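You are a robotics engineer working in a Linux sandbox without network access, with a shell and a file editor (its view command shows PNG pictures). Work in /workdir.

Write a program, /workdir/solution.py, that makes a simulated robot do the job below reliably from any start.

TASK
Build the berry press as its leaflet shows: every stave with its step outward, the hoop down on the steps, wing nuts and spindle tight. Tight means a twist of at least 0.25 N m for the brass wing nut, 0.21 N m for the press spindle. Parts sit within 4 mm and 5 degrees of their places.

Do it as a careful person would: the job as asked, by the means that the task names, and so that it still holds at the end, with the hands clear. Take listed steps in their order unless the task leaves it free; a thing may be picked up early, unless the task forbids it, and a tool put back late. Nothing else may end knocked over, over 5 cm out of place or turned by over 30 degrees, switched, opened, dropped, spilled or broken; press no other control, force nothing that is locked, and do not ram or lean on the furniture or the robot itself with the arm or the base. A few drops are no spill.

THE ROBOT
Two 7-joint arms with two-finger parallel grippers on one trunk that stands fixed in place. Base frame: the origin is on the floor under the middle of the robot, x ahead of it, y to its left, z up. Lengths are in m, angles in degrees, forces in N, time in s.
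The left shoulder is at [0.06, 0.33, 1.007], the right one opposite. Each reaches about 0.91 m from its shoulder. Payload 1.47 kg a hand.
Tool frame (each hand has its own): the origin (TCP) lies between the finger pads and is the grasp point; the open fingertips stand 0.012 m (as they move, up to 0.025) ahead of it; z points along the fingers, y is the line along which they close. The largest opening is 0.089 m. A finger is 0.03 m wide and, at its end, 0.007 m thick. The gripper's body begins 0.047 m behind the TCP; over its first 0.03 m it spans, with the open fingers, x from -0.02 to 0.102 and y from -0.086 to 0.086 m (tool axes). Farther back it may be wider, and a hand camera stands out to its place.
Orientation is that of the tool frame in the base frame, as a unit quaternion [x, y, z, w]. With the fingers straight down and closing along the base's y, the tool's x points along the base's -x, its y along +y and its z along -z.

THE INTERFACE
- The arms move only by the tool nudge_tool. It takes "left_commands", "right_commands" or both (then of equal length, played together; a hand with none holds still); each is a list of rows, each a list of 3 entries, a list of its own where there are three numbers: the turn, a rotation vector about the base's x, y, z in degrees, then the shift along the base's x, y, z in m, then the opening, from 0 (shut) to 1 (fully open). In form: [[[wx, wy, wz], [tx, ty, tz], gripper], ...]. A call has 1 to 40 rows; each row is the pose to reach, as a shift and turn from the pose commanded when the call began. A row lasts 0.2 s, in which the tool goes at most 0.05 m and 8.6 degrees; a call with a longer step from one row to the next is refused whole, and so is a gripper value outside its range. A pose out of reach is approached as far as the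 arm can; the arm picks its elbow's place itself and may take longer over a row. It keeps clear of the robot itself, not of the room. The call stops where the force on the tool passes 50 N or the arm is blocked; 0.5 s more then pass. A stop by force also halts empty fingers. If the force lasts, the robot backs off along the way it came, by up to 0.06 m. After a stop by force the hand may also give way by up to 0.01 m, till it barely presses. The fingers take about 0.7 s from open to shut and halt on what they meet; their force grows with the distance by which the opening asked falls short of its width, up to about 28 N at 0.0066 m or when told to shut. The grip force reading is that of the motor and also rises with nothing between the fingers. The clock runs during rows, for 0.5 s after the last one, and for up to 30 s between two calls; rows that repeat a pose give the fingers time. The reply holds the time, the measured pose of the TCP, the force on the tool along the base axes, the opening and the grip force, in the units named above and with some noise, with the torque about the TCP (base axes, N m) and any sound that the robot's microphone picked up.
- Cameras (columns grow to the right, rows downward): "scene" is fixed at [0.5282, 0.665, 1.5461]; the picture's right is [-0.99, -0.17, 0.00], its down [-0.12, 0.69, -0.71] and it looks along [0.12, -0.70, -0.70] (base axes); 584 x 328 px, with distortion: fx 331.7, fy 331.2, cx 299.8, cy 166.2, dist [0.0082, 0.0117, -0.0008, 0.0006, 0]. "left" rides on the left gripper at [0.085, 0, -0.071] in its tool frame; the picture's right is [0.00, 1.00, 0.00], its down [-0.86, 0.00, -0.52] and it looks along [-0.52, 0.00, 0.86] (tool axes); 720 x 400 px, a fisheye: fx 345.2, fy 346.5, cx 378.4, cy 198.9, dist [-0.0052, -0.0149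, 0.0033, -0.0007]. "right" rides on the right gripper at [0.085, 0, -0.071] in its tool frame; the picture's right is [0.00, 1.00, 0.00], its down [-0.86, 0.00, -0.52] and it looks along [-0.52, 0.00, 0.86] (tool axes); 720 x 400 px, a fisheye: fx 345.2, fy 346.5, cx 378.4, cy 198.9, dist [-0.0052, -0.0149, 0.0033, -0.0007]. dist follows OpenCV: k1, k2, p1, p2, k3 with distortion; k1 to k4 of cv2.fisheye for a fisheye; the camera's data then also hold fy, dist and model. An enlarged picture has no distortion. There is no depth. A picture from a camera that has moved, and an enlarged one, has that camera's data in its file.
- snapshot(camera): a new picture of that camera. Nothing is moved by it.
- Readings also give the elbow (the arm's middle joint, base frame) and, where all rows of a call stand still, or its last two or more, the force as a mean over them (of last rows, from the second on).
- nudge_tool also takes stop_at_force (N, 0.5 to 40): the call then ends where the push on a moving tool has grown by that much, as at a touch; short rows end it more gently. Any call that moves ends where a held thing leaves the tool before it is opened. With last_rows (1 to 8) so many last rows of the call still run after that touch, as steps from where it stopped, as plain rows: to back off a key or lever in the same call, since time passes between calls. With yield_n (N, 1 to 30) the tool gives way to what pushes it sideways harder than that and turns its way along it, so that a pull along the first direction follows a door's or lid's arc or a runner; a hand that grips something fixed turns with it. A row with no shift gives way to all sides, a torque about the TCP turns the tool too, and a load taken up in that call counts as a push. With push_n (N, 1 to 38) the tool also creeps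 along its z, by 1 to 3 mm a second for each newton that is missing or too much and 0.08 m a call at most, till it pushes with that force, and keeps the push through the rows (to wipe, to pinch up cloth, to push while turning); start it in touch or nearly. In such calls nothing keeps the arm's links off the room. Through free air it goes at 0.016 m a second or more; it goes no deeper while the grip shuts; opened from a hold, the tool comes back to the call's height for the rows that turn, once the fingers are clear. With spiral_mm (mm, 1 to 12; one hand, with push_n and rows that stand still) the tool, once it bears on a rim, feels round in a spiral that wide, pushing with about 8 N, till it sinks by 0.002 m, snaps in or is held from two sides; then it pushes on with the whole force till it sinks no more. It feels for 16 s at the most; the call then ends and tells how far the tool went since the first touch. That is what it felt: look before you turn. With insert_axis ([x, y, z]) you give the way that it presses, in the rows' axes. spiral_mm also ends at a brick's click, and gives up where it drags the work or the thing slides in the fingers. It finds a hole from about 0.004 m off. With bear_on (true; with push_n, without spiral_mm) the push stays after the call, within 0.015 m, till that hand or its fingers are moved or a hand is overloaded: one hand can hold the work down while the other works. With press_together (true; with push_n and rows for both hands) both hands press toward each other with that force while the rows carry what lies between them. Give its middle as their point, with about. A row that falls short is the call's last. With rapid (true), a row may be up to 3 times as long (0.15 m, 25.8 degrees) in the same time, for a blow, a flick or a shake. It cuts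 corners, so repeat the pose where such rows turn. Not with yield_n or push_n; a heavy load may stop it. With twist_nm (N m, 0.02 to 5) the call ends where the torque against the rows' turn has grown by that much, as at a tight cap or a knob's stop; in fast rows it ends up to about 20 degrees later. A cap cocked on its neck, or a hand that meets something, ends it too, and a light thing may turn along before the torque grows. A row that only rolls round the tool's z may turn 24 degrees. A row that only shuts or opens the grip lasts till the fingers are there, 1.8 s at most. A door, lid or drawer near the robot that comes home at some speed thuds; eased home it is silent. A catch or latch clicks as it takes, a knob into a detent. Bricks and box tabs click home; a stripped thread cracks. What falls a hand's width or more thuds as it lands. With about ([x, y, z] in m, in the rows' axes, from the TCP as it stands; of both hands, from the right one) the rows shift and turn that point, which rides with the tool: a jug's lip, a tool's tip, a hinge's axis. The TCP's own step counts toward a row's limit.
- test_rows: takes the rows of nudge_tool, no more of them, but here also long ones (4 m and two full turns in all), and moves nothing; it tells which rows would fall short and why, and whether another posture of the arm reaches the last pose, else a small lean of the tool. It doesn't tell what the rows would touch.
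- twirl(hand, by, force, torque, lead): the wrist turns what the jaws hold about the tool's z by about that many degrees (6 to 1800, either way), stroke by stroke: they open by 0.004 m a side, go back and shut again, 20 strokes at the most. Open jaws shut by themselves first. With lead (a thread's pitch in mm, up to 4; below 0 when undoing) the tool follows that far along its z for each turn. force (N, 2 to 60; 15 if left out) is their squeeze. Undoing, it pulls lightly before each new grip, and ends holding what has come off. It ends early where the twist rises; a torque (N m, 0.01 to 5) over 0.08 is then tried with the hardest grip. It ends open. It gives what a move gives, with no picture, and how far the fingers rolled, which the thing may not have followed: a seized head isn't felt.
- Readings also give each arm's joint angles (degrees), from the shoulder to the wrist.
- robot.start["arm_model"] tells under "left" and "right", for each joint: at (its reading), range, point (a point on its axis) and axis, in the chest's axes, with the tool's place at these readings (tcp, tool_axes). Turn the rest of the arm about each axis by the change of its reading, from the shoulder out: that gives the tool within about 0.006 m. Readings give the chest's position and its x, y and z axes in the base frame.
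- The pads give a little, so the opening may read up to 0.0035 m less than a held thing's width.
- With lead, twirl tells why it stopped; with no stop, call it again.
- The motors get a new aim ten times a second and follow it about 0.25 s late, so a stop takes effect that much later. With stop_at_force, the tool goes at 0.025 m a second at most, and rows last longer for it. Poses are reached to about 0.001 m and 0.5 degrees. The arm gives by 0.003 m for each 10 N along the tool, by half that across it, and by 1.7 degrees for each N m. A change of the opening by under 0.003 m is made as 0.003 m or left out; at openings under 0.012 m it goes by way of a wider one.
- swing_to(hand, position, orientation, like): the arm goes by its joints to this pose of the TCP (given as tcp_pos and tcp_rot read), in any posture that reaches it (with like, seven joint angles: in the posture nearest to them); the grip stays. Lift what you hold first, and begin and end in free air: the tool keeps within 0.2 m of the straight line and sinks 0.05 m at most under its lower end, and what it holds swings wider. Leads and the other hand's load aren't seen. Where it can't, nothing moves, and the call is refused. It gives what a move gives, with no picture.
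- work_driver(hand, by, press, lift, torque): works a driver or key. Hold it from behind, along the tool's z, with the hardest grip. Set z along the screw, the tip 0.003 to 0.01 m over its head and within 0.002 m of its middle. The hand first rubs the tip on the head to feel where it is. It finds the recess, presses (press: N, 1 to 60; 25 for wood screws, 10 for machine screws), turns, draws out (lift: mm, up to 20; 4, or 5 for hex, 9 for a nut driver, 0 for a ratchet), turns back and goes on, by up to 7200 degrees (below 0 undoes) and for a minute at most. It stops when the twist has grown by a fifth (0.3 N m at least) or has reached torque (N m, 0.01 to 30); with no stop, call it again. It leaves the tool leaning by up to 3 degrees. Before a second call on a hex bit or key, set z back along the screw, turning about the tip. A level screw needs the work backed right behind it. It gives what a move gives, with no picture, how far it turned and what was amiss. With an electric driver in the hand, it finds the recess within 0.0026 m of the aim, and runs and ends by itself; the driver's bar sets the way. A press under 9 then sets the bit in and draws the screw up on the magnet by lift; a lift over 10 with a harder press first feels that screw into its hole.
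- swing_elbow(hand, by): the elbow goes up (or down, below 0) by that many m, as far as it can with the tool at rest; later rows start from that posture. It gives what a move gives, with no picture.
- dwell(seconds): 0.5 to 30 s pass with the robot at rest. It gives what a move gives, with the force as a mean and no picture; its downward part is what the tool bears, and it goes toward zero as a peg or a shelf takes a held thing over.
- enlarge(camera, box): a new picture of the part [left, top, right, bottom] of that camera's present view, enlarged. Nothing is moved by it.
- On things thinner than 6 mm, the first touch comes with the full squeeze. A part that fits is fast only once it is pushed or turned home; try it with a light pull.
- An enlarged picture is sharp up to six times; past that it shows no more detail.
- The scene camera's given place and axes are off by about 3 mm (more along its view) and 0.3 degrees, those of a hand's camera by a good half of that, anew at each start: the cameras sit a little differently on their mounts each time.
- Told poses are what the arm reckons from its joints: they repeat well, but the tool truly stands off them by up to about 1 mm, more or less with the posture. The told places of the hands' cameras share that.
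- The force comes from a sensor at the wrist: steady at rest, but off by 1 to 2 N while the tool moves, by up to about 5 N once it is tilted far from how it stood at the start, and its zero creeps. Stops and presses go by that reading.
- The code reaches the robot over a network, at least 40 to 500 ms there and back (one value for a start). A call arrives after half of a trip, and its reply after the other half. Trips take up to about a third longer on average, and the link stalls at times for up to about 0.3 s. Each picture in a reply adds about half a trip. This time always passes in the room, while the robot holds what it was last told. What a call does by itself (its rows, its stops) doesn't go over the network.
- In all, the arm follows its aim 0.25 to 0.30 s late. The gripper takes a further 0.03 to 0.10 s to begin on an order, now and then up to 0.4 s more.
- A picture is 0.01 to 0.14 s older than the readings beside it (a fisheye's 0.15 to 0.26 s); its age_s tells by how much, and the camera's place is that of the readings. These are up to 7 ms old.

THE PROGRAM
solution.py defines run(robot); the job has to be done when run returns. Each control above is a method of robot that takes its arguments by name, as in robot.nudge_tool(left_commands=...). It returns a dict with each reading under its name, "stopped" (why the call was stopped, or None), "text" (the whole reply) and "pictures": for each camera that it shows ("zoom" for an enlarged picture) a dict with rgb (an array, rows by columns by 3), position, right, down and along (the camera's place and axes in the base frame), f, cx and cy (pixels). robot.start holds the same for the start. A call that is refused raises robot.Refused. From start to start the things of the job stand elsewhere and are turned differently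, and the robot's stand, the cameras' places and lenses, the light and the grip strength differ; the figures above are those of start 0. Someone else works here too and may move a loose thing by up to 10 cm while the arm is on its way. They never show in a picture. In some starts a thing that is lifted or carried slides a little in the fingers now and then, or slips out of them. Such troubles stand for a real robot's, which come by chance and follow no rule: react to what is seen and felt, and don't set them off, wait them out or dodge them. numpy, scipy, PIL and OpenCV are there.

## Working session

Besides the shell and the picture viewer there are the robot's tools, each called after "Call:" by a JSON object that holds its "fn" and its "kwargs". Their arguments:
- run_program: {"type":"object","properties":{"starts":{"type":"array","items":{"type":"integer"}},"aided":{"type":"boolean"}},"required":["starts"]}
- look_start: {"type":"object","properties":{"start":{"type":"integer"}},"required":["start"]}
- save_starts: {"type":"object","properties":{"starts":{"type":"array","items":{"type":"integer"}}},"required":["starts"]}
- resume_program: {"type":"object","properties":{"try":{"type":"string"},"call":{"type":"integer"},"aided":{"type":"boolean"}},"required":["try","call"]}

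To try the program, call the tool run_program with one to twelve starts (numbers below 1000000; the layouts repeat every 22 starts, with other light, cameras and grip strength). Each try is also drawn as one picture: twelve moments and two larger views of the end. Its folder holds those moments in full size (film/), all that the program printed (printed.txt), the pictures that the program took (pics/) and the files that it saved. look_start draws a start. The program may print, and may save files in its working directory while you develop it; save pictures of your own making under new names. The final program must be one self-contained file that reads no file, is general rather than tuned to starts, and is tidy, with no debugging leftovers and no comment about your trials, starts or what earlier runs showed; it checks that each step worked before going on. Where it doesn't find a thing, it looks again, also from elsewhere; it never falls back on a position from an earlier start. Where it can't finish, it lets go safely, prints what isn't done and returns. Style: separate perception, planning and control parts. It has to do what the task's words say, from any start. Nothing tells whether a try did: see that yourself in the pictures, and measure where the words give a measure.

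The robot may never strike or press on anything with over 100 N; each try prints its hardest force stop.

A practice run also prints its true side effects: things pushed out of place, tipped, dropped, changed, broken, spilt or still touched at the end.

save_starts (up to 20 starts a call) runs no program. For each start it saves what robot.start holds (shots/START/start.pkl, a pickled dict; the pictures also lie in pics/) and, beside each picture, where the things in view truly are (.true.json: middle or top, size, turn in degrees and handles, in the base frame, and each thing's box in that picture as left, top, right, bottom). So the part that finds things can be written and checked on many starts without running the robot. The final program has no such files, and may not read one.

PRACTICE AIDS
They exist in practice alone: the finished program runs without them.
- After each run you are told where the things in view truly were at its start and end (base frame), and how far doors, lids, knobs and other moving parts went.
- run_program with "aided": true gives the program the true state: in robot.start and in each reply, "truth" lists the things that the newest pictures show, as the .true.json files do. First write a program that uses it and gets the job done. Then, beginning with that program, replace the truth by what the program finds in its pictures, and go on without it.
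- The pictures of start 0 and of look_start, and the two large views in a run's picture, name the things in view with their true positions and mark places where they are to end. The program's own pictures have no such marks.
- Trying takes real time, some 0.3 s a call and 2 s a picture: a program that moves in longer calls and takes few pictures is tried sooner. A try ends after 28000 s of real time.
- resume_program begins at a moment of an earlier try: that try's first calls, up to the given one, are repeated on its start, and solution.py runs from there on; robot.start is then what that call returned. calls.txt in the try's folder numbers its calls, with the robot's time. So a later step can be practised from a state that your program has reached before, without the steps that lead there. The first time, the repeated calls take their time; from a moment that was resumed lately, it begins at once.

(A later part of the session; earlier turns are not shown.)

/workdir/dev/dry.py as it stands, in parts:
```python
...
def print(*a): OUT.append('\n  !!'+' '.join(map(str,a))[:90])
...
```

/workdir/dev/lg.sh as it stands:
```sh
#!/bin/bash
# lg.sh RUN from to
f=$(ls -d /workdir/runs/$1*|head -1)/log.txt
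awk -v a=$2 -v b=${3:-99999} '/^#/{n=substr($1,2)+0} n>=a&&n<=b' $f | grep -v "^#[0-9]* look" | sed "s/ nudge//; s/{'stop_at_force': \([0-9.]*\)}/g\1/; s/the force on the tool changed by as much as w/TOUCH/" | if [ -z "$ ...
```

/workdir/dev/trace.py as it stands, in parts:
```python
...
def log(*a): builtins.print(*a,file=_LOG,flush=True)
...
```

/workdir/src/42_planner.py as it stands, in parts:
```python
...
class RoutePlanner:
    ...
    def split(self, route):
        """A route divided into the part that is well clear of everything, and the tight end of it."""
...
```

```bash
cd /workdir && cat tmp/a.txt | tail -4 | cut -c1-200; W=165 dev/lg.sh 044_start16 656 850 | grep "DROP\|TRACK wing\|refit\|held\|PRINT\| g[457] \|yield" | sed 's/ TRUTH.*//; s/ moved.*score/ sc/; s/ moved.*like/ like/; s/ j7 [-0-9]*//; s/{.stop.*4}/push/' | head -40; for r in 9:680:860 7:737:860; do IFS=: read s a b <<< $r; echo == $s; W=165 dev/lg.sh 044_start$s $a $b | grep -A1 "refit\|held\|PRINT\| g[457] \|yield" | grep -v "^--\| w88\| w[56][0-9].[0-9] .*j7 [-0-9]* *$" | sed 's/ TRUTH.*//; s/ moved.*score/ sc/; s/ moved.*like/ like/; s/ j7 [-0-9]*//; s/{.stop.*4}/push/' | head -36; done
```

```text
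ok L3 beam r2 s20 (0.76 0.21) 9s F-bea:L21.7/42>63/r20,3 @130 F-bea:L9.6/0>50/r20,8/w28 @40
ok L3 beam r2 s21 (0.70 0.24) 10s F-bea:L20.7/42>63/r12,3 @130 F-bea:L9.6/0>50/r20,8/w28 @40
ok L8 beam r1 s10 (0.65 0.17) 9s push[67  0] F-bea:L9.0/0>50/r20,20/w28 @40
ok L8 beam r1 s11 (0.69 0.26) 3s F-bea:L11.1/15>52/r12,8/w28 @40
!! DROP 656 wing nut (806.4 -507.7 863.4 y-122.7 t0.7)
!! PRINT 659 Setback: the wing nut slipped out of the fingers.
    TRACK wing nut * (806.1 -507.2 739.9 y58.1 t0.2) like -0.00 
    TRACK wing nut * (837.4 -452.6 749.8 y106.3 t90.0) like 0.73 
    refit wing nut (718.9 -365.6 740.0 y18.0 t0.6) sc 0.96  
#685 t1768 r 14 g7 (719.9 -367.4 775.1 y-72.0 t8.3) F 0.4 -0.3 -0.6 w59.9  
    held wing nut (699.6 -309.7 765.7 y-80.0 t0.1) sc 0.95  
#691 t1779 r 11 g4 (702.9 -309.2 775.8 y10.0 t7.6) F 0.7 -0.2 -0.4 w45.9  TOUCH
    TRACK wing nut * (698.8 -308.7 739.9 y-79.9 t0.1) like 0.89 
    refit wing nut (699.9 -309.1 739.9 y-80.3 t0.1) sc 0.99  
#701 t1804 r 14 g7 (699.5 -309.7 768.7 y-80.3 t0.3) F 0.2 -0.5 -0.2 w34.3  
    held wing nut (517.7 6.4 935.6 y34.5 t0.2) sc 0.93 0.97 0.87 
#708 t1817 r 12 g5 (518.9 5.6 927.9 y34.4 t0.2) F 0.5 -0.4 -0.5 w20.0  TOUCH
#718 t1829 r 8 g7 (517.8 5.8 926.2 y35.0 t0.1) F 0.3 -0.2 -0.4 w55.9  
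    refit wing nut (839.3 -453.1 749.9 y106.1 t90.0) sc 0.96 0.97 0.92 
#773 t1957 r 13 g5 (862.2 -408.7 770.0 y-31.7 t24.0) F 0.7 -0.3 -0.7 w0.0  
#774 t1962 r 23 push (808.1 -502.4 770.2 y-31.6 t23.9) F 0.6 0.0 -0.5 w0.0  
    TRACK wing nut * (799.0 -527.3 749.8 y109.0 t90.0) like 0.83 
    refit wing nut (800.1 -528.0 749.9 y109.3 t90.0) sc 0.95 0.85 0.97 
#786 t2005 r 13 g5 (803.7 -475.6 773.3 y2.2 t24.2) F 1.4 0.0 1.8 w0.0  
#787 t2006 r 9 push (803.2 -478.5 773.0 y2.2 t24.0) F -0.2 1.0 1.6 w0.0  TOUCH
    TRACK wing nut * (798.7 -527.6 749.8 y109.3 t90.0) like 0.83 
    refit wing nut (800.0 -526.4 749.9 y108.7 t90.0) sc 0.88 0.76 0.83 
#799 t2049 r 13 g5 (813.0 -476.2 770.3 y-12.8 t24.1) F 0.7 0.2 -0.7 w0.0  
#800 t2056 r 33 push (772.2 -628.7 770.2 y-12.7 t24.0) F 0.6 0.4 -0.9 w0.0  
    TRACK wing nut * (759.1 -679.0 749.9 y108.7 t90.0) like 0.09 
    TRACK wing nut * (759.1 -679.0 749.9 y108.7 t90.0) like 0.09 
    TRACK wing nut * (759.1 -679.0 749.9 y108.7 t90.0) like 0.08 
!! PRINT 850 IMPASSE the wing nut is not to be found
== 9
!! PRINT 680 Setback: the wing nut slipped out of the fingers.
    refit wing nut (687.9 -460.4 749.9 y106.4 t90.0) sc 0.97 0.95 0.95 
#691 t1857 r 2  (709.9 -455.6 769.5 y16.2 t0.3) F 1.3 -2.0 5.2 w18.5 e 1.9 -1.1 5.3 SHORT J -31 56 31 73 -30 59 -12 
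!! PRINT 694 Setback: the fingers did not get round the wing nut.
    refit wing nut (666.7 -482.6 755.8 y-43.9 t52.0) sc 0.96 0.95 0.98 
#730 t1966 r 14 g7 (656.0 -496.6 771.0 y46.5 t0.8) F 0.5 -0.9 -0.4 w52.5  TOUCH
!! PRINT 733 Setback: the fingers did not get round the wing nut.
    refit wing nut (668.0 -481.9 755.8 y-44.2 t52.0) sc 0.95 0.88 0.98 
#744 t2015 r 2  (652.9 -497.6 764.1 y-134.5 t0.5) F 0.7 -0.9 -0.5 w46.0  
    held wing nut (620.0 -439.0 774.9 y0.2 t89.8) sc 0.94  
#748 t2021 r 2  (620.1 -450.6 795.2 y-90.1 t37.5) F 1.0 -1.0 -0.8 w46.0  
#749 t2024 r 11 g4 (620.3 -450.8 768.7 y-90.0 t37.5) F 1.0 -0.9 -0.8 w46.0  TOUCH
    refit wing nut (623.7 -439.1 749.9 y1.5 t90.0) sc 0.97 0.96 0.95 
#762 t2073 r 2  (624.3 -460.1 764.1 y-88.5 t0.0) F 0.1 -1.0 0.1 w0.0  
!! PRINT 765 Setback: the fingers did not get round the wing nut.
    refit wing nut (639.1 -417.6 749.9 y175.5 t90.0) sc 0.92 0.91 0.92 
#782 t2149 r 2  (682.7 -395.8 821.3 y-75.0 t0.1) F 0.4 -0.9 -0.6 w0.0  
#784 t2153 r 13 g5 (682.9 -394.9 776.5 y-74.9 t0.3) F -0.1 -0.9 1.5 w0.0  
#785 t2157 r 15 push (617.2 -413.2 776.7 y-75.0 t0.3) F 0.6 -1.1 -0.5 w0.0  
#786 t2158 r 5  (617.1 -412.5 811.8 y-74.9 t0.3) F 0.3 -1.0 -0.5 w0.0  
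    refit wing nut (604.7 -427.2 749.9 y173.7 t90.0) sc 0.92 0.90 0.92 
#795 t2207 r 2  (648.8 -404.5 822.1 y-75.0 t0.2) F 0.2 -0.9 -0.2 w0.0  
#797 t2211 r 13 g5 (648.7 -403.7 777.6 y-75.0 t0.2) F 0.3 -1.0 -0.2 w0.0  
#798 t2214 r 9 push (612.3 -413.8 778.0 y-75.0 t0.2) F 1.4 -0.6 1.8 w0.0  
#799 t2216 r 5  (611.9 -414.2 812.3 y-75.0 t0.2) F 0.1 -1.0 -0.6 w0.0  
    refit wing nut (596.7 -428.7 749.9 y174.6 t90.0) sc 0.91 0.84 0.92 
#808 t2264 r 2  (629.9 -391.4 824.6 y-44.3 t11.7) F 0.2 -0.6 -0.5 w0.0  
#810 t2268 r 13 g5 (630.0 -390.5 779.5 y-44.3 t11.9) F 0.4 -0.6 -0.4 w0.0  
#811 t2272 r 15 push (581.3 -438.4 779.5 y-44.3 t11.7) F 0.0 -0.7 -0.4 w0.0  
#812 t2274 r 5  (581.6 -439.2 814.6 y-44.3 t11.7) F 0.3 -0.5 -0.5 w0.0  
    refit wing nut (570.1 -453.5 749.9 y171.8 t90.0) sc 0.95 0.96 0.94 
#823 t2320 r 2  (572.5 -432.8 764.9 y81.6 t0.1) F -0.1 -1.6 1.1 w0.0  
!! PRINT 826 Setback: the fingers did not get round the wing nut.
    refit wing nut (579.8 -468.9 749.9 y23.9 t90.0) sc 0.95 0.94 0.95 
#836 t2368 r 14 g7 (588.4 -488.2 764.7 y-65.9 t0.1) F 0.1 -0.7 -0.2 w60.1  TANGLED 122 -44 -133 107 -43 49 77 
#837 t2370 r 2  (588.7 -488.3 765.9 y-65.9 t0.3) F -1.4 -0.6 3.2 w18.5  TANGLED 121 -44 -132 107 -43 49 76 
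== 7
!! PRINT 737 Setback: the wing nut slipped out of the fingers.
    refit wing nut (721.0 -152.5 749.9 y172.6 t90.0) sc 0.95 0.93 0.93 
#766 t2281 r 2  (726.0 -127.7 770.6 y82.5 t0.4) F 0.7 0.0 4.9 w18.5 e 1.8 0.0 6.4 SHORT J 14 60 6 58 -6 62 -63 
!! PRINT 769 Setback: the fingers did not get round the wing nut.
    refit wing nut (728.7 -182.2 755.8 y11.4 t52.0) sc 0.94 0.92 0.95 
#780 t2341 r 2  (732.5 -199.2 765.2 y101.4 t0.5) F -0.7 -0.1 2.1 w45.9  
    held wing nut (639.9 -359.1 775.1 y0.1 t89.1) sc 0.94  
#784 t2348 r 2  (640.0 -366.3 793.3 y90.0 t37.1) F -0.2 -0.2 -0.8 w45.9  
#785 t2351 r 11 g4 (641.2 -366.0 768.4 y90.0 t37.1) F -0.1 0.8 0.0 w45.9  TOUCH
    refit wing nut (636.7 -357.1 749.9 y-0.4 t90.0) sc 0.89 0.86 0.92 
#796 t2410 r 2  (605.3 -396.6 810.6 y135.0 t0.2) F -0.2 0.1 -0.1 w0.0  
#798 t2415 r 13 g5 (605.5 -396.9 766.3 y135.0 t0.2) F 0.2 0.2 -0.2 w0.0  
#799 t2418 r 9 push (632.6 -369.8 766.4 y135.1 t0.1) F -0.3 0.2 -0.3 w0.0  
#800 t2420 r 5  (632.1 -370.3 801.0 y135.0 t0.1) F -0.4 0.2 -0.1 w0.0  
    refit wing nut (659.6 -345.8 749.9 y-20.2 t90.0) sc 0.90 0.88 0.89 
#811 t2467 r 2  (650.4 -369.3 764.5 y-110.2 t0.3) F -1.1 0.5 1.8 w0.0  the held thing left the tool; the commanded p
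#812 t2468 r 2  (650.3 -369.4 764.9 y-110.3 t0.3) F -0.5 0.1 1.2 w4.1  
!! PRINT 814 Setback: the fingers did not get round the wing nut.
    refit wing nut (661.4 -325.5 749.9 y174.7 t90.0) sc 0.92 0.88 0.91 
#823 t2526 r 2  (623.5 -292.3 821.1 y59.7 t0.0) F 0.3 0.0 -0.2 w0.0  
#825 t2531 r 13 g5 (624.0 -292.1 776.7 y59.7 t0.0) F -0.2 0.3 -0.3 w0.0  
#826 t2533 r 15 push (638.0 -299.9 776.8 y59.7 t0.0) F 0.0 0.1 -0.4 w0.0  TOUCH
#827 t2535 r 5  (638.0 -300.0 811.4 y59.7 t0.1) F -0.1 0.2 -0.4 w0.0  
    refit wing nut (661.5 -325.5 749.9 y174.6 t90.0) sc 0.92 0.90 0.92 
#836 t2586 r 2  (623.7 -292.8 821.6 y60.0 t0.3) F 0.0 0.2 -0.2 w0.0  
#838 t2590 r 13 g5 (623.8 -292.4 776.6 y60.0 t0.3) F -0.1 0.1 0.6 w0.0  
#839 t2594 r 15 push (683.4 -326.2 776.9 y60.0 t0.3) F -0.3 0.2 -0.3 w0.0  
#840 t2596 r 5  (682.6 -326.7 811.8 y60.0 t0.3) F 0.0 0.5 -0.4 w0.0  
    refit wing nut (692.3 -344.7 749.9 y176.4 t90.0) sc 0.95 0.94 0.94 
#851 t2650 r 2  (694.4 -319.8 765.2 y86.3 t0.1) F 0.7 -0.2 1.2 w4.1  
!! PRINT 854 Setback: the fingers did not get round the wing nut.
    refit wing nut (691.2 -360.7 741.6 y89.8 t0.0) sc 0.97  
```

```bash
cd /workdir && cat dev/nutgrips.py | cut -c1-220; OMP_NUM_THREADS=1 python dev/nutgrips.py 2>&1 | tail -50 | cut -c1-170
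```

```text
import glob,re,sys,collections
C=collections.defaultdict(list)
for d in sorted(sum((glob.glob('runs/%s*'%p) for p in sys.argv[2:]),[])):
    try: L=open(d+'/log.txt').read().split('\n')
    except: continue
    for i,l in enumerate(L):
        m=re.match(r'    refit %s \(.* t([\d.]+)\)'%sys.argv[1],l)
        if not m: continue
        nx=[x for x in L[i+1:i+14] if not x.startswith('   TEXT')]
        k=next((k for k,x in enumerate(nx[:4]) if "'stop_at_force': 7" in x),None)
        if k is None or any('PRINT' in x for x in nx[:k]): continue
        w=lambda x:float(re.search(r' w([-\d.]+) j7',x)[1])
        tilt=float(re.search(r' t([\d.]+)\)',nx[k])[1])
        out=next((x.split('Setback: ')[1][:28] for x in nx[:k+6] if 'Setback' in x),'ok')
        C[round(w(nx[k])),round(float(m[1])/30)*30].append((d[5:8]+'_'+d[14:],round(tilt),w(nx[k+1]),out))
for k in sorted(C):
    v=C[k]; print('opening',k[0],'part tilt',k[1],len(v),'ok',sum(x[3]=='ok' for x in v),[x for x in v if x[3]!='ok'][:6], [x[:3] for x in v if x[3]=='ok'][:5] if k[1] else '')
```

```bash
cd /workdir && OMP_NUM_THREADS=1 python dev/nutgrips.py "wing nut" 02 03 04 2>&1 | cut -c1-900 | sed "s/the fingers did not get roun/miss/g"; echo; W=170 dev/lg.sh 037_start352 0 999 | grep -A12 "refit wing nut.*t\(9\|8\|5\|4\)[0-9]\.[0-9])" | grep -v "^--\|register" | sed 's/ TRUTH.*//; s/ moved.*score/ sc/; s/ moved.*like/ like/; s/ j7 [-0-9]*//' | head -42
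```

```text
opening 18 part tilt 0 1 ok 1 [] 
opening 26 part tilt 90 2 ok 2 [] [('022_66', 14, 13.3), ('022_66', 15, 13.3)]
opening 27 part tilt 0 3 ok 3 [] 
opening 27 part tilt 90 2 ok 1 [('022_66', 6, 13.3, 'the wing nut slipped out of ')] [('022_66', 7, 13.3)]
opening 33 part tilt 0 1 ok 1 [] 
opening 34 part tilt 0 179 ok 172 [('021_55', 7, 20.1, 'the wing nut slipped out of '), ('030_145', 0, 20.0, 'the wing nut slipped out of '), ('031_171', 8, 20.1, 'the wing nut slipped out of '), ('032_180', 8, 20.1, 'the wing nut slipped out of '), ('033_187', 7, 0.0, 'miss'), ('033_187', 7, 20.1, 'the wing nut slipped out of ')] 
opening 34 part tilt 30 2 ok 2 [] [('037_308', 25, 19.9), ('037_352', 0, 18.9)]
opening 34 part tilt 60 1 ok 1 [] [('023_88', 40, 19.9)]
opening 35 part tilt 0 6 ok 6 [] 
opening 51 part tilt 90 1 ok 0 [('044_7', 0, 18.5, 'miss')] []
opening 52 part tilt 60 2 ok 1 [('044_9', 1, 52.5, 'miss')] [('044_9', 0, 46.0)]
opening 57 part tilt 0 3 ok 3 [] 
opening 57 part tilt 90 3 ok 0 [('023_88', 38, 18.7, 'miss'), ('027_132', 38, 18.4, 'miss'), ('032_176', 38, 18.3, 'miss')] []
opening 58 part tilt 0 1 ok 1 [] 
opening 58 part tilt 90 4 ok 1 [('023_88', 37, 5.3, 'miss'), ('033_187', 0, 18.9, 'miss'), ('044_9', 0, 0.0, 'miss')] [('037_345', 0, 44.5)]
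opening 59 part tilt 0 3 ok 2 [('031_170', 15, 45.5, 'the wing nut slipped out of ')] 
opening 59 part tilt 90 1 ok 1 [] [('033_220', 0, 44.4)]
opening 60 part tilt 0 43 ok 37 [('028_112', 8, 45.9, 'the wing nut slipped out of '), ('032_177', 1, 59.6, 'miss'), ('033_242', 37, 20.0, 'miss'), ('036_286', 0, 45.6, 'the wing nut slipped out of '), ('037_302', 8, 0.0, 'miss'), ('037_308', 37, 18.8, 'miss')] 
opening 60 part tilt 30 2 ok 2 [] [('027_154', 24, 46.1), ('033_198', 23, 46.0)]
opening 60 part tilt 60 6 ok 6 [] [('023_103', 53, 45.9), ('033_187', 14, 45.9), ('037_345', 0, 46.1), ('043_1', 0, 46.0), ('044_7', 1, 45.9)]
opening 60 part tilt 90 19 ok 5 [('023_88', 38, 19.2, 'miss'), ('027_132', 15, 18.4, 'miss'), ('027_154', 38, 18.9, 'miss'), ('032_176', 30, 18.9, 'miss'), ('033_198', 0, 4.0, 'miss'), ('037_308', 0, 4.0, 'miss')] [('033_191', 0, 44.5), ('033_242', 1, 44.8), ('036_286', 0, 44.4), ('037_330', 0, 44.3), ('044_4', 0, 44.5)]

    refit wing nut (583.7 -410.1 749.9 y-18.9 t90.0) sc 0.82 0.71 0.93 
#429 t926 r 2  (576.4 -430.2 824.5 y-108.6 t0.2) F -0.3 0.1 -0.6 w60.0  
#430 t930 r 14 g7 (576.9 -430.6 764.2 y-108.6 t0.2) F -0.2 0.0 -0.3 w60.0  
#431 t931 r 2  (578.7 -430.6 768.3 y-108.6 t0.4) F 0.5 -0.1 4.8 w18.4 e 1.7 -0.6 4.1 SHORT J -14 28 3 115 -2 37 99 
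#432 t933 r 2  (578.3 -430.5 768.3 y-108.6 t0.4) F -0.4 0.1 -0.4 w23.6  
#433 t934 r 2  (578.3 -430.6 768.3 y-108.6 t0.4) F -0.3 0.1 -0.5 w58.5  
#434 t937 r 13 g10 (576.2 -430.0 824.2 y-108.6 t0.4) F -0.5 0.1 -0.7 w58.5 e -2.2 0.4 -4.1 SHORT J -14 21 3 115 -2 44 99 
!! PRINT 434 Setback: the fingers did not get round the wing nut.
#435 t943 r 27  (467.7 -361.1 1049.6 y0.2 t43.5) F -1.0 0.5 -1.2 w88.4  
#437 t946 r 10  (574.1 -491.0 1052.9 y0.2 t36.4) F -0.8 0.6 -1.0 w88.4  
    TRACK wing nut * (585.3 -404.3 739.9 y96.3 t0.0) like 0.61 
#439 t962 r 21  (582.8 -412.7 828.0 y72.2 t0.3) F -0.7 0.2 -0.4 w60.4  
    refit wing nut (585.5 -400.8 741.8 y100.9 t22.5) sc 0.97  
```

```bash
cd /workdir && cat > tmp/e23.py <<'E'
import glob,re,numpy as np
for d in sorted(glob.glob('runs/0[2-4]*')):
    try: L=[l for l in open(d+'/log.txt').read().split('\n') if not l.startswith('   TEXT')]
    except: continue
    for i,l in enumerate(L):
        m=re.match(r'    refit wing nut \((\S+) (\S+) (\S+) y(\S+) t([\d.]+)\)',l)
        if not m or float(m[5])<80: continue
        nx=L[i+1:i+60]; k=next((k for k,x in enumerate(nx[:4]) if "'stop_at_force': 7" in x),None)
        if k is None or any('PRINT' in x for x in nx[:k]): continue
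        P=lambda x:np.array(re.search(r'\((\S+) (\S+) (\S+) y(\S+) t([\d.]+)\).* w([-\d.]+) j7',x).groups(),float)
        a,b=P(nx[k]),P(nx[k+1]); o=np.array(m.groups(),float)
        if a[5]<45: continue
        ax=np.array([-np.sin(np.radians(o[3])),np.cos(np.radians(o[3]))])
        nxt=next((re.match(r'    (?:refit|TRACK) wing nut \*? ?\((\S+) (\S+) (\S+) y\S+ t([\d.]+)',x) for x in nx[k:] if 'refit wing' in x),None)
        print(d[5:8],d[14:].ljust(3),'tilt %2d off %4.1f z %.1f w %4.1f dz %3.1f'%(a[4],abs((a-np.r_[o,0])[:2]@ax),a[2],b[5],b[2]-a[2]),'-> t',nxt and nxt[4],'moved',nxt and int(np.hypot(float(nxt[1])-o[0],float(nxt[2])-o[1])))
E
python tmp/e23.py | sort -k4,4n -k6,6n
```

```text
033 191 tilt  0 off 15.5 z 764.2 w 44.5 dz 0.3 -> t 0.0 moved 163
033 198 tilt  0 off 15.8 z 764.0 w  4.0 dz 1.1 -> t 15.7 moved 10
033 220 tilt  0 off 16.4 z 764.4 w 44.4 dz 0.5 -> t 0.0 moved 216
033 242 tilt  0 off 20.5 z 764.7 w 44.8 dz 0.1 -> t None moved None
036 286 tilt  0 off 20.7 z 764.2 w 44.4 dz 0.5 -> t None moved None
033 187 tilt  0 off 20.9 z 764.5 w 18.9 dz 5.5 -> t 0.0 moved 10
044 9   tilt  0 off 21.1 z 764.7 w 18.5 dz 1.2 -> t 90.0 moved 23
044 9   tilt  0 off 21.2 z 764.0 w  0.0 dz 0.1 -> t 90.0 moved 26
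044 9   tilt  0 off 21.2 z 764.4 w  0.0 dz 0.0 -> t 0.0 moved 19
037 330 tilt  0 off 21.3 z 764.1 w 44.3 dz 0.4 -> t 0.0 moved 69
044 9   tilt  0 off 21.3 z 764.3 w 18.5 dz 5.2 -> t 52.0 moved 30
044 9   tilt  0 off 21.3 z 764.9 w  0.0 dz 0.0 -> t 90.0 moved 18
037 345 tilt  0 off 21.4 z 763.9 w 44.5 dz 0.2 -> t 0.0 moved 54
037 352 tilt  0 off 21.6 z 764.2 w 18.4 dz 4.1 -> t 22.5 moved 9
044 7   tilt  0 off 24.3 z 764.3 w  0.0 dz 0.2 -> t 90.0 moved 20
044 7   tilt  0 off 24.8 z 764.4 w  4.1 dz 0.8 -> t 0.0 moved 16
037 308 tilt  0 off 25.0 z 764.3 w  4.0 dz 0.5 -> t 39.4 moved 11
044 7   tilt  0 off 25.0 z 765.6 w 18.5 dz 5.0 -> t 52.0 moved 30
044 4   tilt  0 off 25.2 z 763.9 w 44.5 dz 0.8 -> t 0.0 moved 56
044 9   tilt  0 off 25.3 z 764.2 w  4.0 dz 1.2 -> t 0.0 moved 14
027 132 tilt 15 off 20.7 z 767.7 w 18.4 dz 4.4 -> t 0.0 moved 22
032 176 tilt 30 off 20.2 z 768.5 w 18.9 dz 2.5 -> t 0.0 moved 8
023 88  tilt 37 off 23.0 z 767.4 w  5.3 dz 2.4 -> t 90.0 moved 23
023 88  tilt 37 off 23.0 z 767.4 w 19.2 dz 1.8 -> t 90.0 moved 6
023 88  tilt 37 off 23.2 z 767.9 w 18.7 dz 1.4 -> t 47.9 moved 4
027 132 tilt 37 off 23.2 z 767.8 w 18.4 dz 1.3 -> t 90.0 moved 18
027 154 tilt 37 off 23.2 z 767.8 w 18.9 dz 1.2 -> t 40.5 moved 11
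032 176 tilt 37 off 23.2 z 767.6 w 18.3 dz 1.4 -> t 90.0 moved 14
```

```bash
cd /workdir && ls src dev && wc -l src/*.py && cat build.sh && diff -rq src tmp/src_044
```

```text
dev:
allfind.py
base0.py
cases.py
det.py
drawdrop.py
drops.py
dry.py
dry_aside.py
dv.py
ed.py
keep.sh
kit_parametric.py
last.py
lg.sh
meas.py
mischief.py
nutgrips.py
one.py
only_drag.py
only_survey.py
ov.py
plan.py
r275.py
r275b.py
r323.py
retrack.py
state.py
stats.py
sum.py
t1.py
t2.py
t3.py
t4.py
t_survey.py
tail.py
trace.py

src:
10_geometry.py
20_kit.py
30_perception.py
32_search.py
40_arm.py
42_planner.py
50_control.py
60_job.py
   260 src/10_geometry.py
   196 src/20_kit.py
   363 src/30_perception.py
   332 src/32_search.py
   110 src/40_arm.py
   396 src/42_planner.py
   216 src/50_control.py
   539 src/60_job.py
  2412 total
#!/bin/bash
# usage: build.sh [extra files appended]
cd /workdir; cat src/[1-9]*.py "$@" > solution.py; python -c "import ast;ast.parse(open('/workdir/solution.py').read())"; wc -l solution.py
Files src/20_kit.py and tmp/src_044/20_kit.py differ
Files src/42_planner.py and tmp/src_044/42_planner.py differ
Files src/50_control.py and tmp/src_044/50_control.py differ
Files src/60_job.py and tmp/src_044/60_job.py differ
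```

```bash
cd /workdir && grep -n "def \|^class " src/*.py | cut -c1-170
```

```text
src/10_geometry.py:27:def unit(vector):
src/10_geometry.py:31:def turn(vector):
src/10_geometry.py:38:def shift(vector):
src/10_geometry.py:44:def frame(origin, y_axis, z_axis):
src/10_geometry.py:53:def inverse(pose):
src/10_geometry.py:60:def apply(pose, points):
src/10_geometry.py:64:def rotation_between(start, end):
src/10_geometry.py:69:def displaced(pose, rotation, offset):
src/10_geometry.py:76:def interpolate(start, end, step, angle=7.5):
src/10_geometry.py:83:def apart(first, second):
src/10_geometry.py:87:def lifted(pose, height):
src/10_geometry.py:91:def bearing(angle):
src/10_geometry.py:95:def heading(vector):
src/10_geometry.py:99:def angle_between(first, second):
src/10_geometry.py:103:def wrapped(angle, period=360):
src/10_geometry.py:107:def ramp(value, zero, one):
src/10_geometry.py:111:def is_upright(pose):
src/10_geometry.py:115:def levelled(pose):
src/10_geometry.py:120:def circle(radius, z=0.0, sides=32, phase=0.0):
src/10_geometry.py:125:def lathe(*profile):
src/10_geometry.py:130:def cylinder(radius, low, high):
src/10_geometry.py:134:def box(xs, ys, zs):
src/10_geometry.py:138:def wall(inner, outer, low, high, sides, phase=0.0):
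src/10_geometry.py:144:def disc(radius):
src/10_geometry.py:148:def in_line(centres, radii, points, eye):
src/10_geometry.py:154:class Solid:
src/10_geometry.py:157:    def __init__(self, corners):
src/10_geometry.py:172:    def distance(self, points):
src/10_geometry.py:175:    def hides(self, points, eye, margin):
src/10_geometry.py:185:class Shape:
src/10_geometry.py:192:    def __init__(self, bodies, marks=(), plain=(), spacing=3.0, pores=2.0):
src/10_geometry.py:215:    def _sample(start, end, normal, other_normal, spacing):
src/10_geometry.py:220:    def _cover(self, spacing):
src/10_geometry.py:229:    def joined(self, other, offset):
src/10_geometry.py:236:    def distance(self, points):
src/10_geometry.py:239:    def contains(self, points):
src/10_geometry.py:244:    def outline(self, eye):
src/10_geometry.py:251:    def hides(self, points, eye, margin):
src/20_kit.py:8:class Kind:
src/20_kit.py:17:    def __init__(self, name, shape, paint, period=360, rests=(), grips=(), frail=(), flips=False):
src/20_kit.py:27:    def paint_at(self, pose):
src/20_kit.py:32:    def resting(self, turned):
src/20_kit.py:38:def dotted(start, end, count=6):
src/20_kit.py:42:def pan_kind():
src/20_kit.py:58:def stave_kind():
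src/20_kit.py:68:def rack_kind():
src/20_kit.py:72:def hoop_kind():
src/20_kit.py:78:def plate_kind():
src/20_kit.py:84:def tube_kind():
src/20_kit.py:90:def board_kind():
src/20_kit.py:97:def beam_kind():
src/20_kit.py:106:def nut_kind():
src/20_kit.py:118:def spindle_kind():
src/20_kit.py:143:def leaflet_seats():
src/20_kit.py:158:def sits(part, place, leeway=0.0):
src/20_kit.py:167:def fingertips_shape():
src/20_kit.py:174:def fingertip(width):
src/20_kit.py:180:def gripper_shape(opening):
src/30_perception.py:5:class Thing:
src/30_perception.py:8:    def __init__(self, kind, pose, shape=None):
src/30_perception.py:12:    def at(self, pose):
src/30_perception.py:15:    def move_to(self, pose):
src/30_perception.py:20:    def middle(self):
src/30_perception.py:24:class View:
src/30_perception.py:27:    def __init__(self, picture, mount, fingers=()):
src/30_perception.py:38:    def eye(self):
src/30_perception.py:42:    def clear(self):
src/30_perception.py:46:    def beside(self, things, margin):
src/30_perception.py:56:    def hues(self):
src/30_perception.py:64:    def colours(self):
src/30_perception.py:75:    def project(self, points):
src/30_perception.py:79:    def covers(self, pixels, border=4):
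src/30_perception.py:82:    def things_toward(self, points, things, margin):
src/30_perception.py:87:    def hidden(self, points, things, margin=0.7 * MM):
src/30_perception.py:94:    def edges_of(self, thing, others):
src/30_perception.py:102:    def trace(self, thing, index):
src/30_perception.py:109:def sample_image(image, pixels):
src/30_perception.py:114:class EdgeMatch:
src/30_perception.py:120:    def __init__(self, view, thing, others, reach):
src/30_perception.py:142:    def misses(self, pose, width):
src/30_perception.py:150:    def gradient(self, pose):
src/30_perception.py:158:def match_edges(thing, views, others, reach):
src/30_perception.py:163:def agreement(thing, views, others=(), width=0.5 * MM):
src/30_perception.py:169:def fit_pose(thing, views, others=(), reach=4 * MM, slack=(10, 10, 10, 10, 10, 10), pivot=None, finest=0.25 * MM):
src/30_perception.py:198:def best_fit(thing, poses, views, others, slack, pivot=None):
src/30_perception.py:207:def edges_shown(thing, views, others):
src/30_perception.py:211:def sunk(thing, others):
src/30_perception.py:218:def plausibility(thing, others):
src/30_perception.py:223:def floats(thing, others, gap=2 * MM):
src/30_perception.py:227:def shake(thing, views, others, gain):
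src/30_perception.py:229:    def merit(trial):
src/30_perception.py:245:def tell_ends(stave, views, others, margin):
src/30_perception.py:247:    def evidence(way):
src/30_perception.py:257:def count_pockets(pan, views, others, slack):
src/30_perception.py:266:def refit(thing, views, others):
src/30_perception.py:284:def settle(thing, views, others):
src/30_perception.py:302:def pinched(shape, hold):
src/30_perception.py:309:def fit_held(thing, tool, opening, views, others, grasped):
src/30_perception.py:331:def fit_seated(thing, place, leeway, views, others):
src/30_perception.py:342:def align(view, landmark, others):
src/30_perception.py:352:def camera_mount(views):
src/32_search.py:1:class Patch:
src/32_search.py:4:    def __init__(self, low, high, cell):
src/32_search.py:8:    def points(self, z):
src/32_search.py:12:    def cells(self, points):
src/32_search.py:16:    def flattened(self, view, image, z):
src/32_search.py:24:class Search:
src/32_search.py:31:    def __init__(self, views, low, high, ground=None):
src/32_search.py:36:    def _mean(self, measure, level):
src/32_search.py:46:    def _edges(self, level):
src/32_search.py:47:        def directed(view, flatten):
src/32_search.py:62:    def _colour(self, colour, level):
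src/32_search.py:65:    def _levels(self, points, coarseness=1):
src/32_search.py:68:    def _slide(self, images, points, yaw):
src/32_search.py:75:    def guesses(self, kind, rest, count):
src/32_search.py:99:    def find(self, kind, others, count=1, rests=None, heights=(0,)):
src/32_search.py:128:def surest_first(things):
src/32_search.py:132:def distinct(things):
src/32_search.py:141:def overlaps(thing, others):
src/32_search.py:149:def can_lie(thing, others):
src/32_search.py:154:def share_shown(thing, view, others, discount=0.0):
src/32_search.py:161:def novelty(thing, views, others):
src/32_search.py:175:def likeness(thing, views, others):
src/32_search.py:190:def tumbled(thing, views, others, seed):
src/32_search.py:192:    def colouring(attitudes, middles):
src/32_search.py:216:class Ground:
src/32_search.py:221:    def __init__(self, views, things):
src/32_search.py:248:    def _filled(self, corners):
src/32_search.py:251:    def _leaning(self, sheets):
src/32_search.py:256:    def from_edge(self, points):
src/32_search.py:261:def staves_in(rack, views, others):
src/32_search.py:275:def find_kit(views):
src/32_search.py:292:def missing_from(things):
src/32_search.py:297:def track(search, movable, things, wanted):
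src/32_search.py:326:def adopt(thing, finds, least):
src/40_arm.py:5:def turns(axis, angles):
src/40_arm.py:10:def tool_pose(position, yaw=0.0, tilt=0.0):
src/40_arm.py:18:class Arm:
src/40_arm.py:29:    def __init__(self, side, chest):
src/40_arm.py:33:    def pose(self, joints):
src/40_arm.py:40:    def posture(self, pose, roll=None):
src/40_arm.py:78:    def inward(self, pose):
src/40_arm.py:81:    def reaches(self, pose):
src/40_arm.py:84:    def within_reach(self, pose):
src/40_arm.py:88:    def leaned_into_reach(self, pose, depth, most=20):
src/40_arm.py:94:    def _shoulder_angles(upper_arm):
src/40_arm.py:102:def easiest(arms, poses):
src/40_arm.py:104:    def strain(choice):
src/42_planner.py:1:class Relief:
src/42_planner.py:7:    def __init__(self, ground, things):
src/42_planner.py:18:    def rise(self, points, margin):
src/42_planner.py:22:    def clearance(self, points):
src/42_planner.py:34:def hand_points(width, opening):
src/42_planner.py:39:def load_points(shape, hold):
src/42_planner.py:45:def forearm_points(posture):
src/42_planner.py:50:def is_sound(shape, hold, width):
src/42_planner.py:63:class GraspPlanner:
src/42_planner.py:74:    def __init__(self, relief, arms, kind, entry, grips=None):
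src/42_planner.py:81:    def best(self, starts, ends, shunned=()):
src/42_planner.py:90:    def _improved(self, best, approaches, width, shunned):
src/42_planner.py:105:    def best_end(self, arm, grasp, ends):
src/42_planner.py:111:    def _approaches(self, grip, starts, ends):
src/42_planner.py:126:    def _stances(self, arm, hold, options, rise):
src/42_planner.py:137:    def _roomiest(self, grasp, stances, limit, shunned):
src/42_planner.py:149:    def _way_out(self, arm, grasp, pose, rise):
src/42_planner.py:164:    def _touches(self, tool, opening, pose):
src/42_planner.py:168:def sweep(start, end, laps):
src/42_planner.py:170:    def parts(pose):
src/42_planner.py:181:class RoutePlanner:
src/42_planner.py:186:    def __init__(self, relief, arm, points):
src/42_planner.py:190:    def best(self, start, end, roll):
src/42_planner.py:205:    def split(self, route):
src/42_planner.py:215:    def way_up(self, pose):
src/42_planner.py:218:    def can_leave(self, pose):
src/42_planner.py:221:    def _climb(self, pose, height, inward):
src/42_planner.py:231:    def _clear(self, poses, margin):
src/42_planner.py:235:    def _final_roll(self, poses, roll):
src/42_planner.py:244:class DragPlanner:
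src/42_planner.py:253:    def __init__(self, relief, arms, pan, staves):
src/42_planner.py:256:    def slid(self, pinch, pulls):
src/42_planner.py:267:    def awkwardness(self, poses):
src/42_planner.py:269:        def placed(points):
src/42_planner.py:272:        def reach(points, arms):
src/42_planner.py:282:    def best(self, arm):
src/42_planner.py:300:def steady_rests(kind):
src/42_planner.py:308:def unhandiness(relief, arm, spot):
src/42_planner.py:314:def resting_places(part, rest, relief, arm, count, margin=12):
src/42_planner.py:328:def lies_head_away(pose):
src/42_planner.py:333:def plan_ferry(relief, arms, part, ends, entry, shunned):
src/42_planner.py:349:def gap_between(first, second):
src/42_planner.py:353:def plan_removal(relief, arms, part, neighbour):
src/42_planner.py:361:def plan_stroke(relief, arm, part, push, attitude):
src/42_planner.py:377:def plan_push(relief, arms, part, shunned):
src/42_planner.py:379:    def drawback(arm, push):
src/50_control.py:9:class Setback(Exception):
src/50_control.py:12:    def __init__(self, reason, places=()):
src/50_control.py:17:class Hand:
src/50_control.py:22:    def __init__(self, robot, side, readings):
src/50_control.py:31:    def reading(self, name):
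src/50_control.py:35:    def pose(self):
src/50_control.py:39:    def opening(self):
src/50_control.py:43:    def wind(self):
src/50_control.py:48:    def tangled(self):
src/50_control.py:54:    def gripper(self):
src/50_control.py:58:    def points(self):
src/50_control.py:63:    def call(self, control, **arguments):
src/50_control.py:73:    def play(self, poses, **options):
src/50_control.py:88:    def move(self, *targets, step=0.045, **options):
src/50_control.py:101:    def move_over(self, target):
src/50_control.py:109:    def feel(self, target, force, beyond=0.0):
src/50_control.py:115:    def grip(self, width):
src/50_control.py:121:    def release(self, opening, retreat):
src/50_control.py:133:    def work_in(self, height, beyond):
src/50_control.py:145:    def drag(self, poses):
src/50_control.py:155:    def roll(self, angle, step=23, rise=0.0, **options):
src/50_control.py:159:    def screw(self, thread, lowest):
src/50_control.py:182:    def wrench(self, twist):
src/50_control.py:192:    def swing(self, joints):
src/50_control.py:198:    def untangle(self):
src/50_control.py:204:    def look(self, points=None):
src/60_job.py:5:class Impasse(Exception):
src/60_job.py:9:class Bench:
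src/60_job.py:20:    def __init__(self, robot):
src/60_job.py:26:    def loose(self, kind=None):
src/60_job.py:30:    def pan(self):
src/60_job.py:33:    def relief(self, *without):
src/60_job.py:39:    def rest_pose(hand):
src/60_job.py:44:    def overhead(hand, x, y):
src/60_job.py:49:    def travel(self, hand, end, again=False):
src/60_job.py:72:    def use(self, arm):
src/60_job.py:79:    def views_over(self, hand, spots):
src/60_job.py:90:    def survey(self, spots):
src/60_job.py:93:    def take_stock(self):
src/60_job.py:119:    def views_around(self, place):
src/60_job.py:124:    def locate(self, part, places, enough=0.47):
src/60_job.py:139:    def seek_in_seat(self, part, seat, views):
src/60_job.py:147:    def follow_pan(self):
src/60_job.py:152:    def register(self, view):
src/60_job.py:166:    def watch(self, hand):
src/60_job.py:174:    def measure(self, hand, views):
src/60_job.py:184:class Handler:
src/60_job.py:190:    def __init__(self, bench):
src/60_job.py:195:    def persist(self, step, *arguments):
src/60_job.py:211:    def recover(self, setback, thorough):
src/60_job.py:220:    def plan(self, part, ends, entry, arms=None):
src/60_job.py:224:    def choose(self, parts, ends, entry):
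src/60_job.py:235:    def close_in(self, hand, part, pose, opening=0.0):
src/60_job.py:248:    def sight(self, hand, part, transfer):
src/60_job.py:265:    def grasp(self, part, transfer):
src/60_job.py:283:    def take(self, part, transfer):
src/60_job.py:293:    def let_go(self, hand, retreat):
src/60_job.py:300:    def put_down(self, hand, end, retreat):
src/60_job.py:308:    def put_aside(self, hand):
src/60_job.py:321:    def ferry(self, part, ends, entry):
src/60_job.py:334:    def push(self, part):
src/60_job.py:352:class Assembly:
src/60_job.py:355:    def __init__(self, robot):
src/60_job.py:361:    def build(self):
src/60_job.py:372:    def withdraw(self):
src/60_job.py:381:    def lift_beam(self):
src/60_job.py:392:    def draw_pan_near(self):
src/60_job.py:410:    def lay_beam_aside(self):
src/60_job.py:417:    def nearness(self, seat):
src/60_job.py:421:    def candidates(self, seat):
src/60_job.py:425:        def leftness(point):
src/60_job.py:428:        def unfitness(part):
src/60_job.py:437:    def install(self, seat):
src/60_job.py:459:    def insert(self, hand, seat, place, entry):
src/60_job.py:478:    def inspect(self, hand, seat, part):
src/60_job.py:486:    def accept(self, seat, part):
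src/60_job.py:497:    def press_down(self, hoop):
src/60_job.py:511:    def tighten(self, seat, part):
src/60_job.py:531:def run(robot):
```

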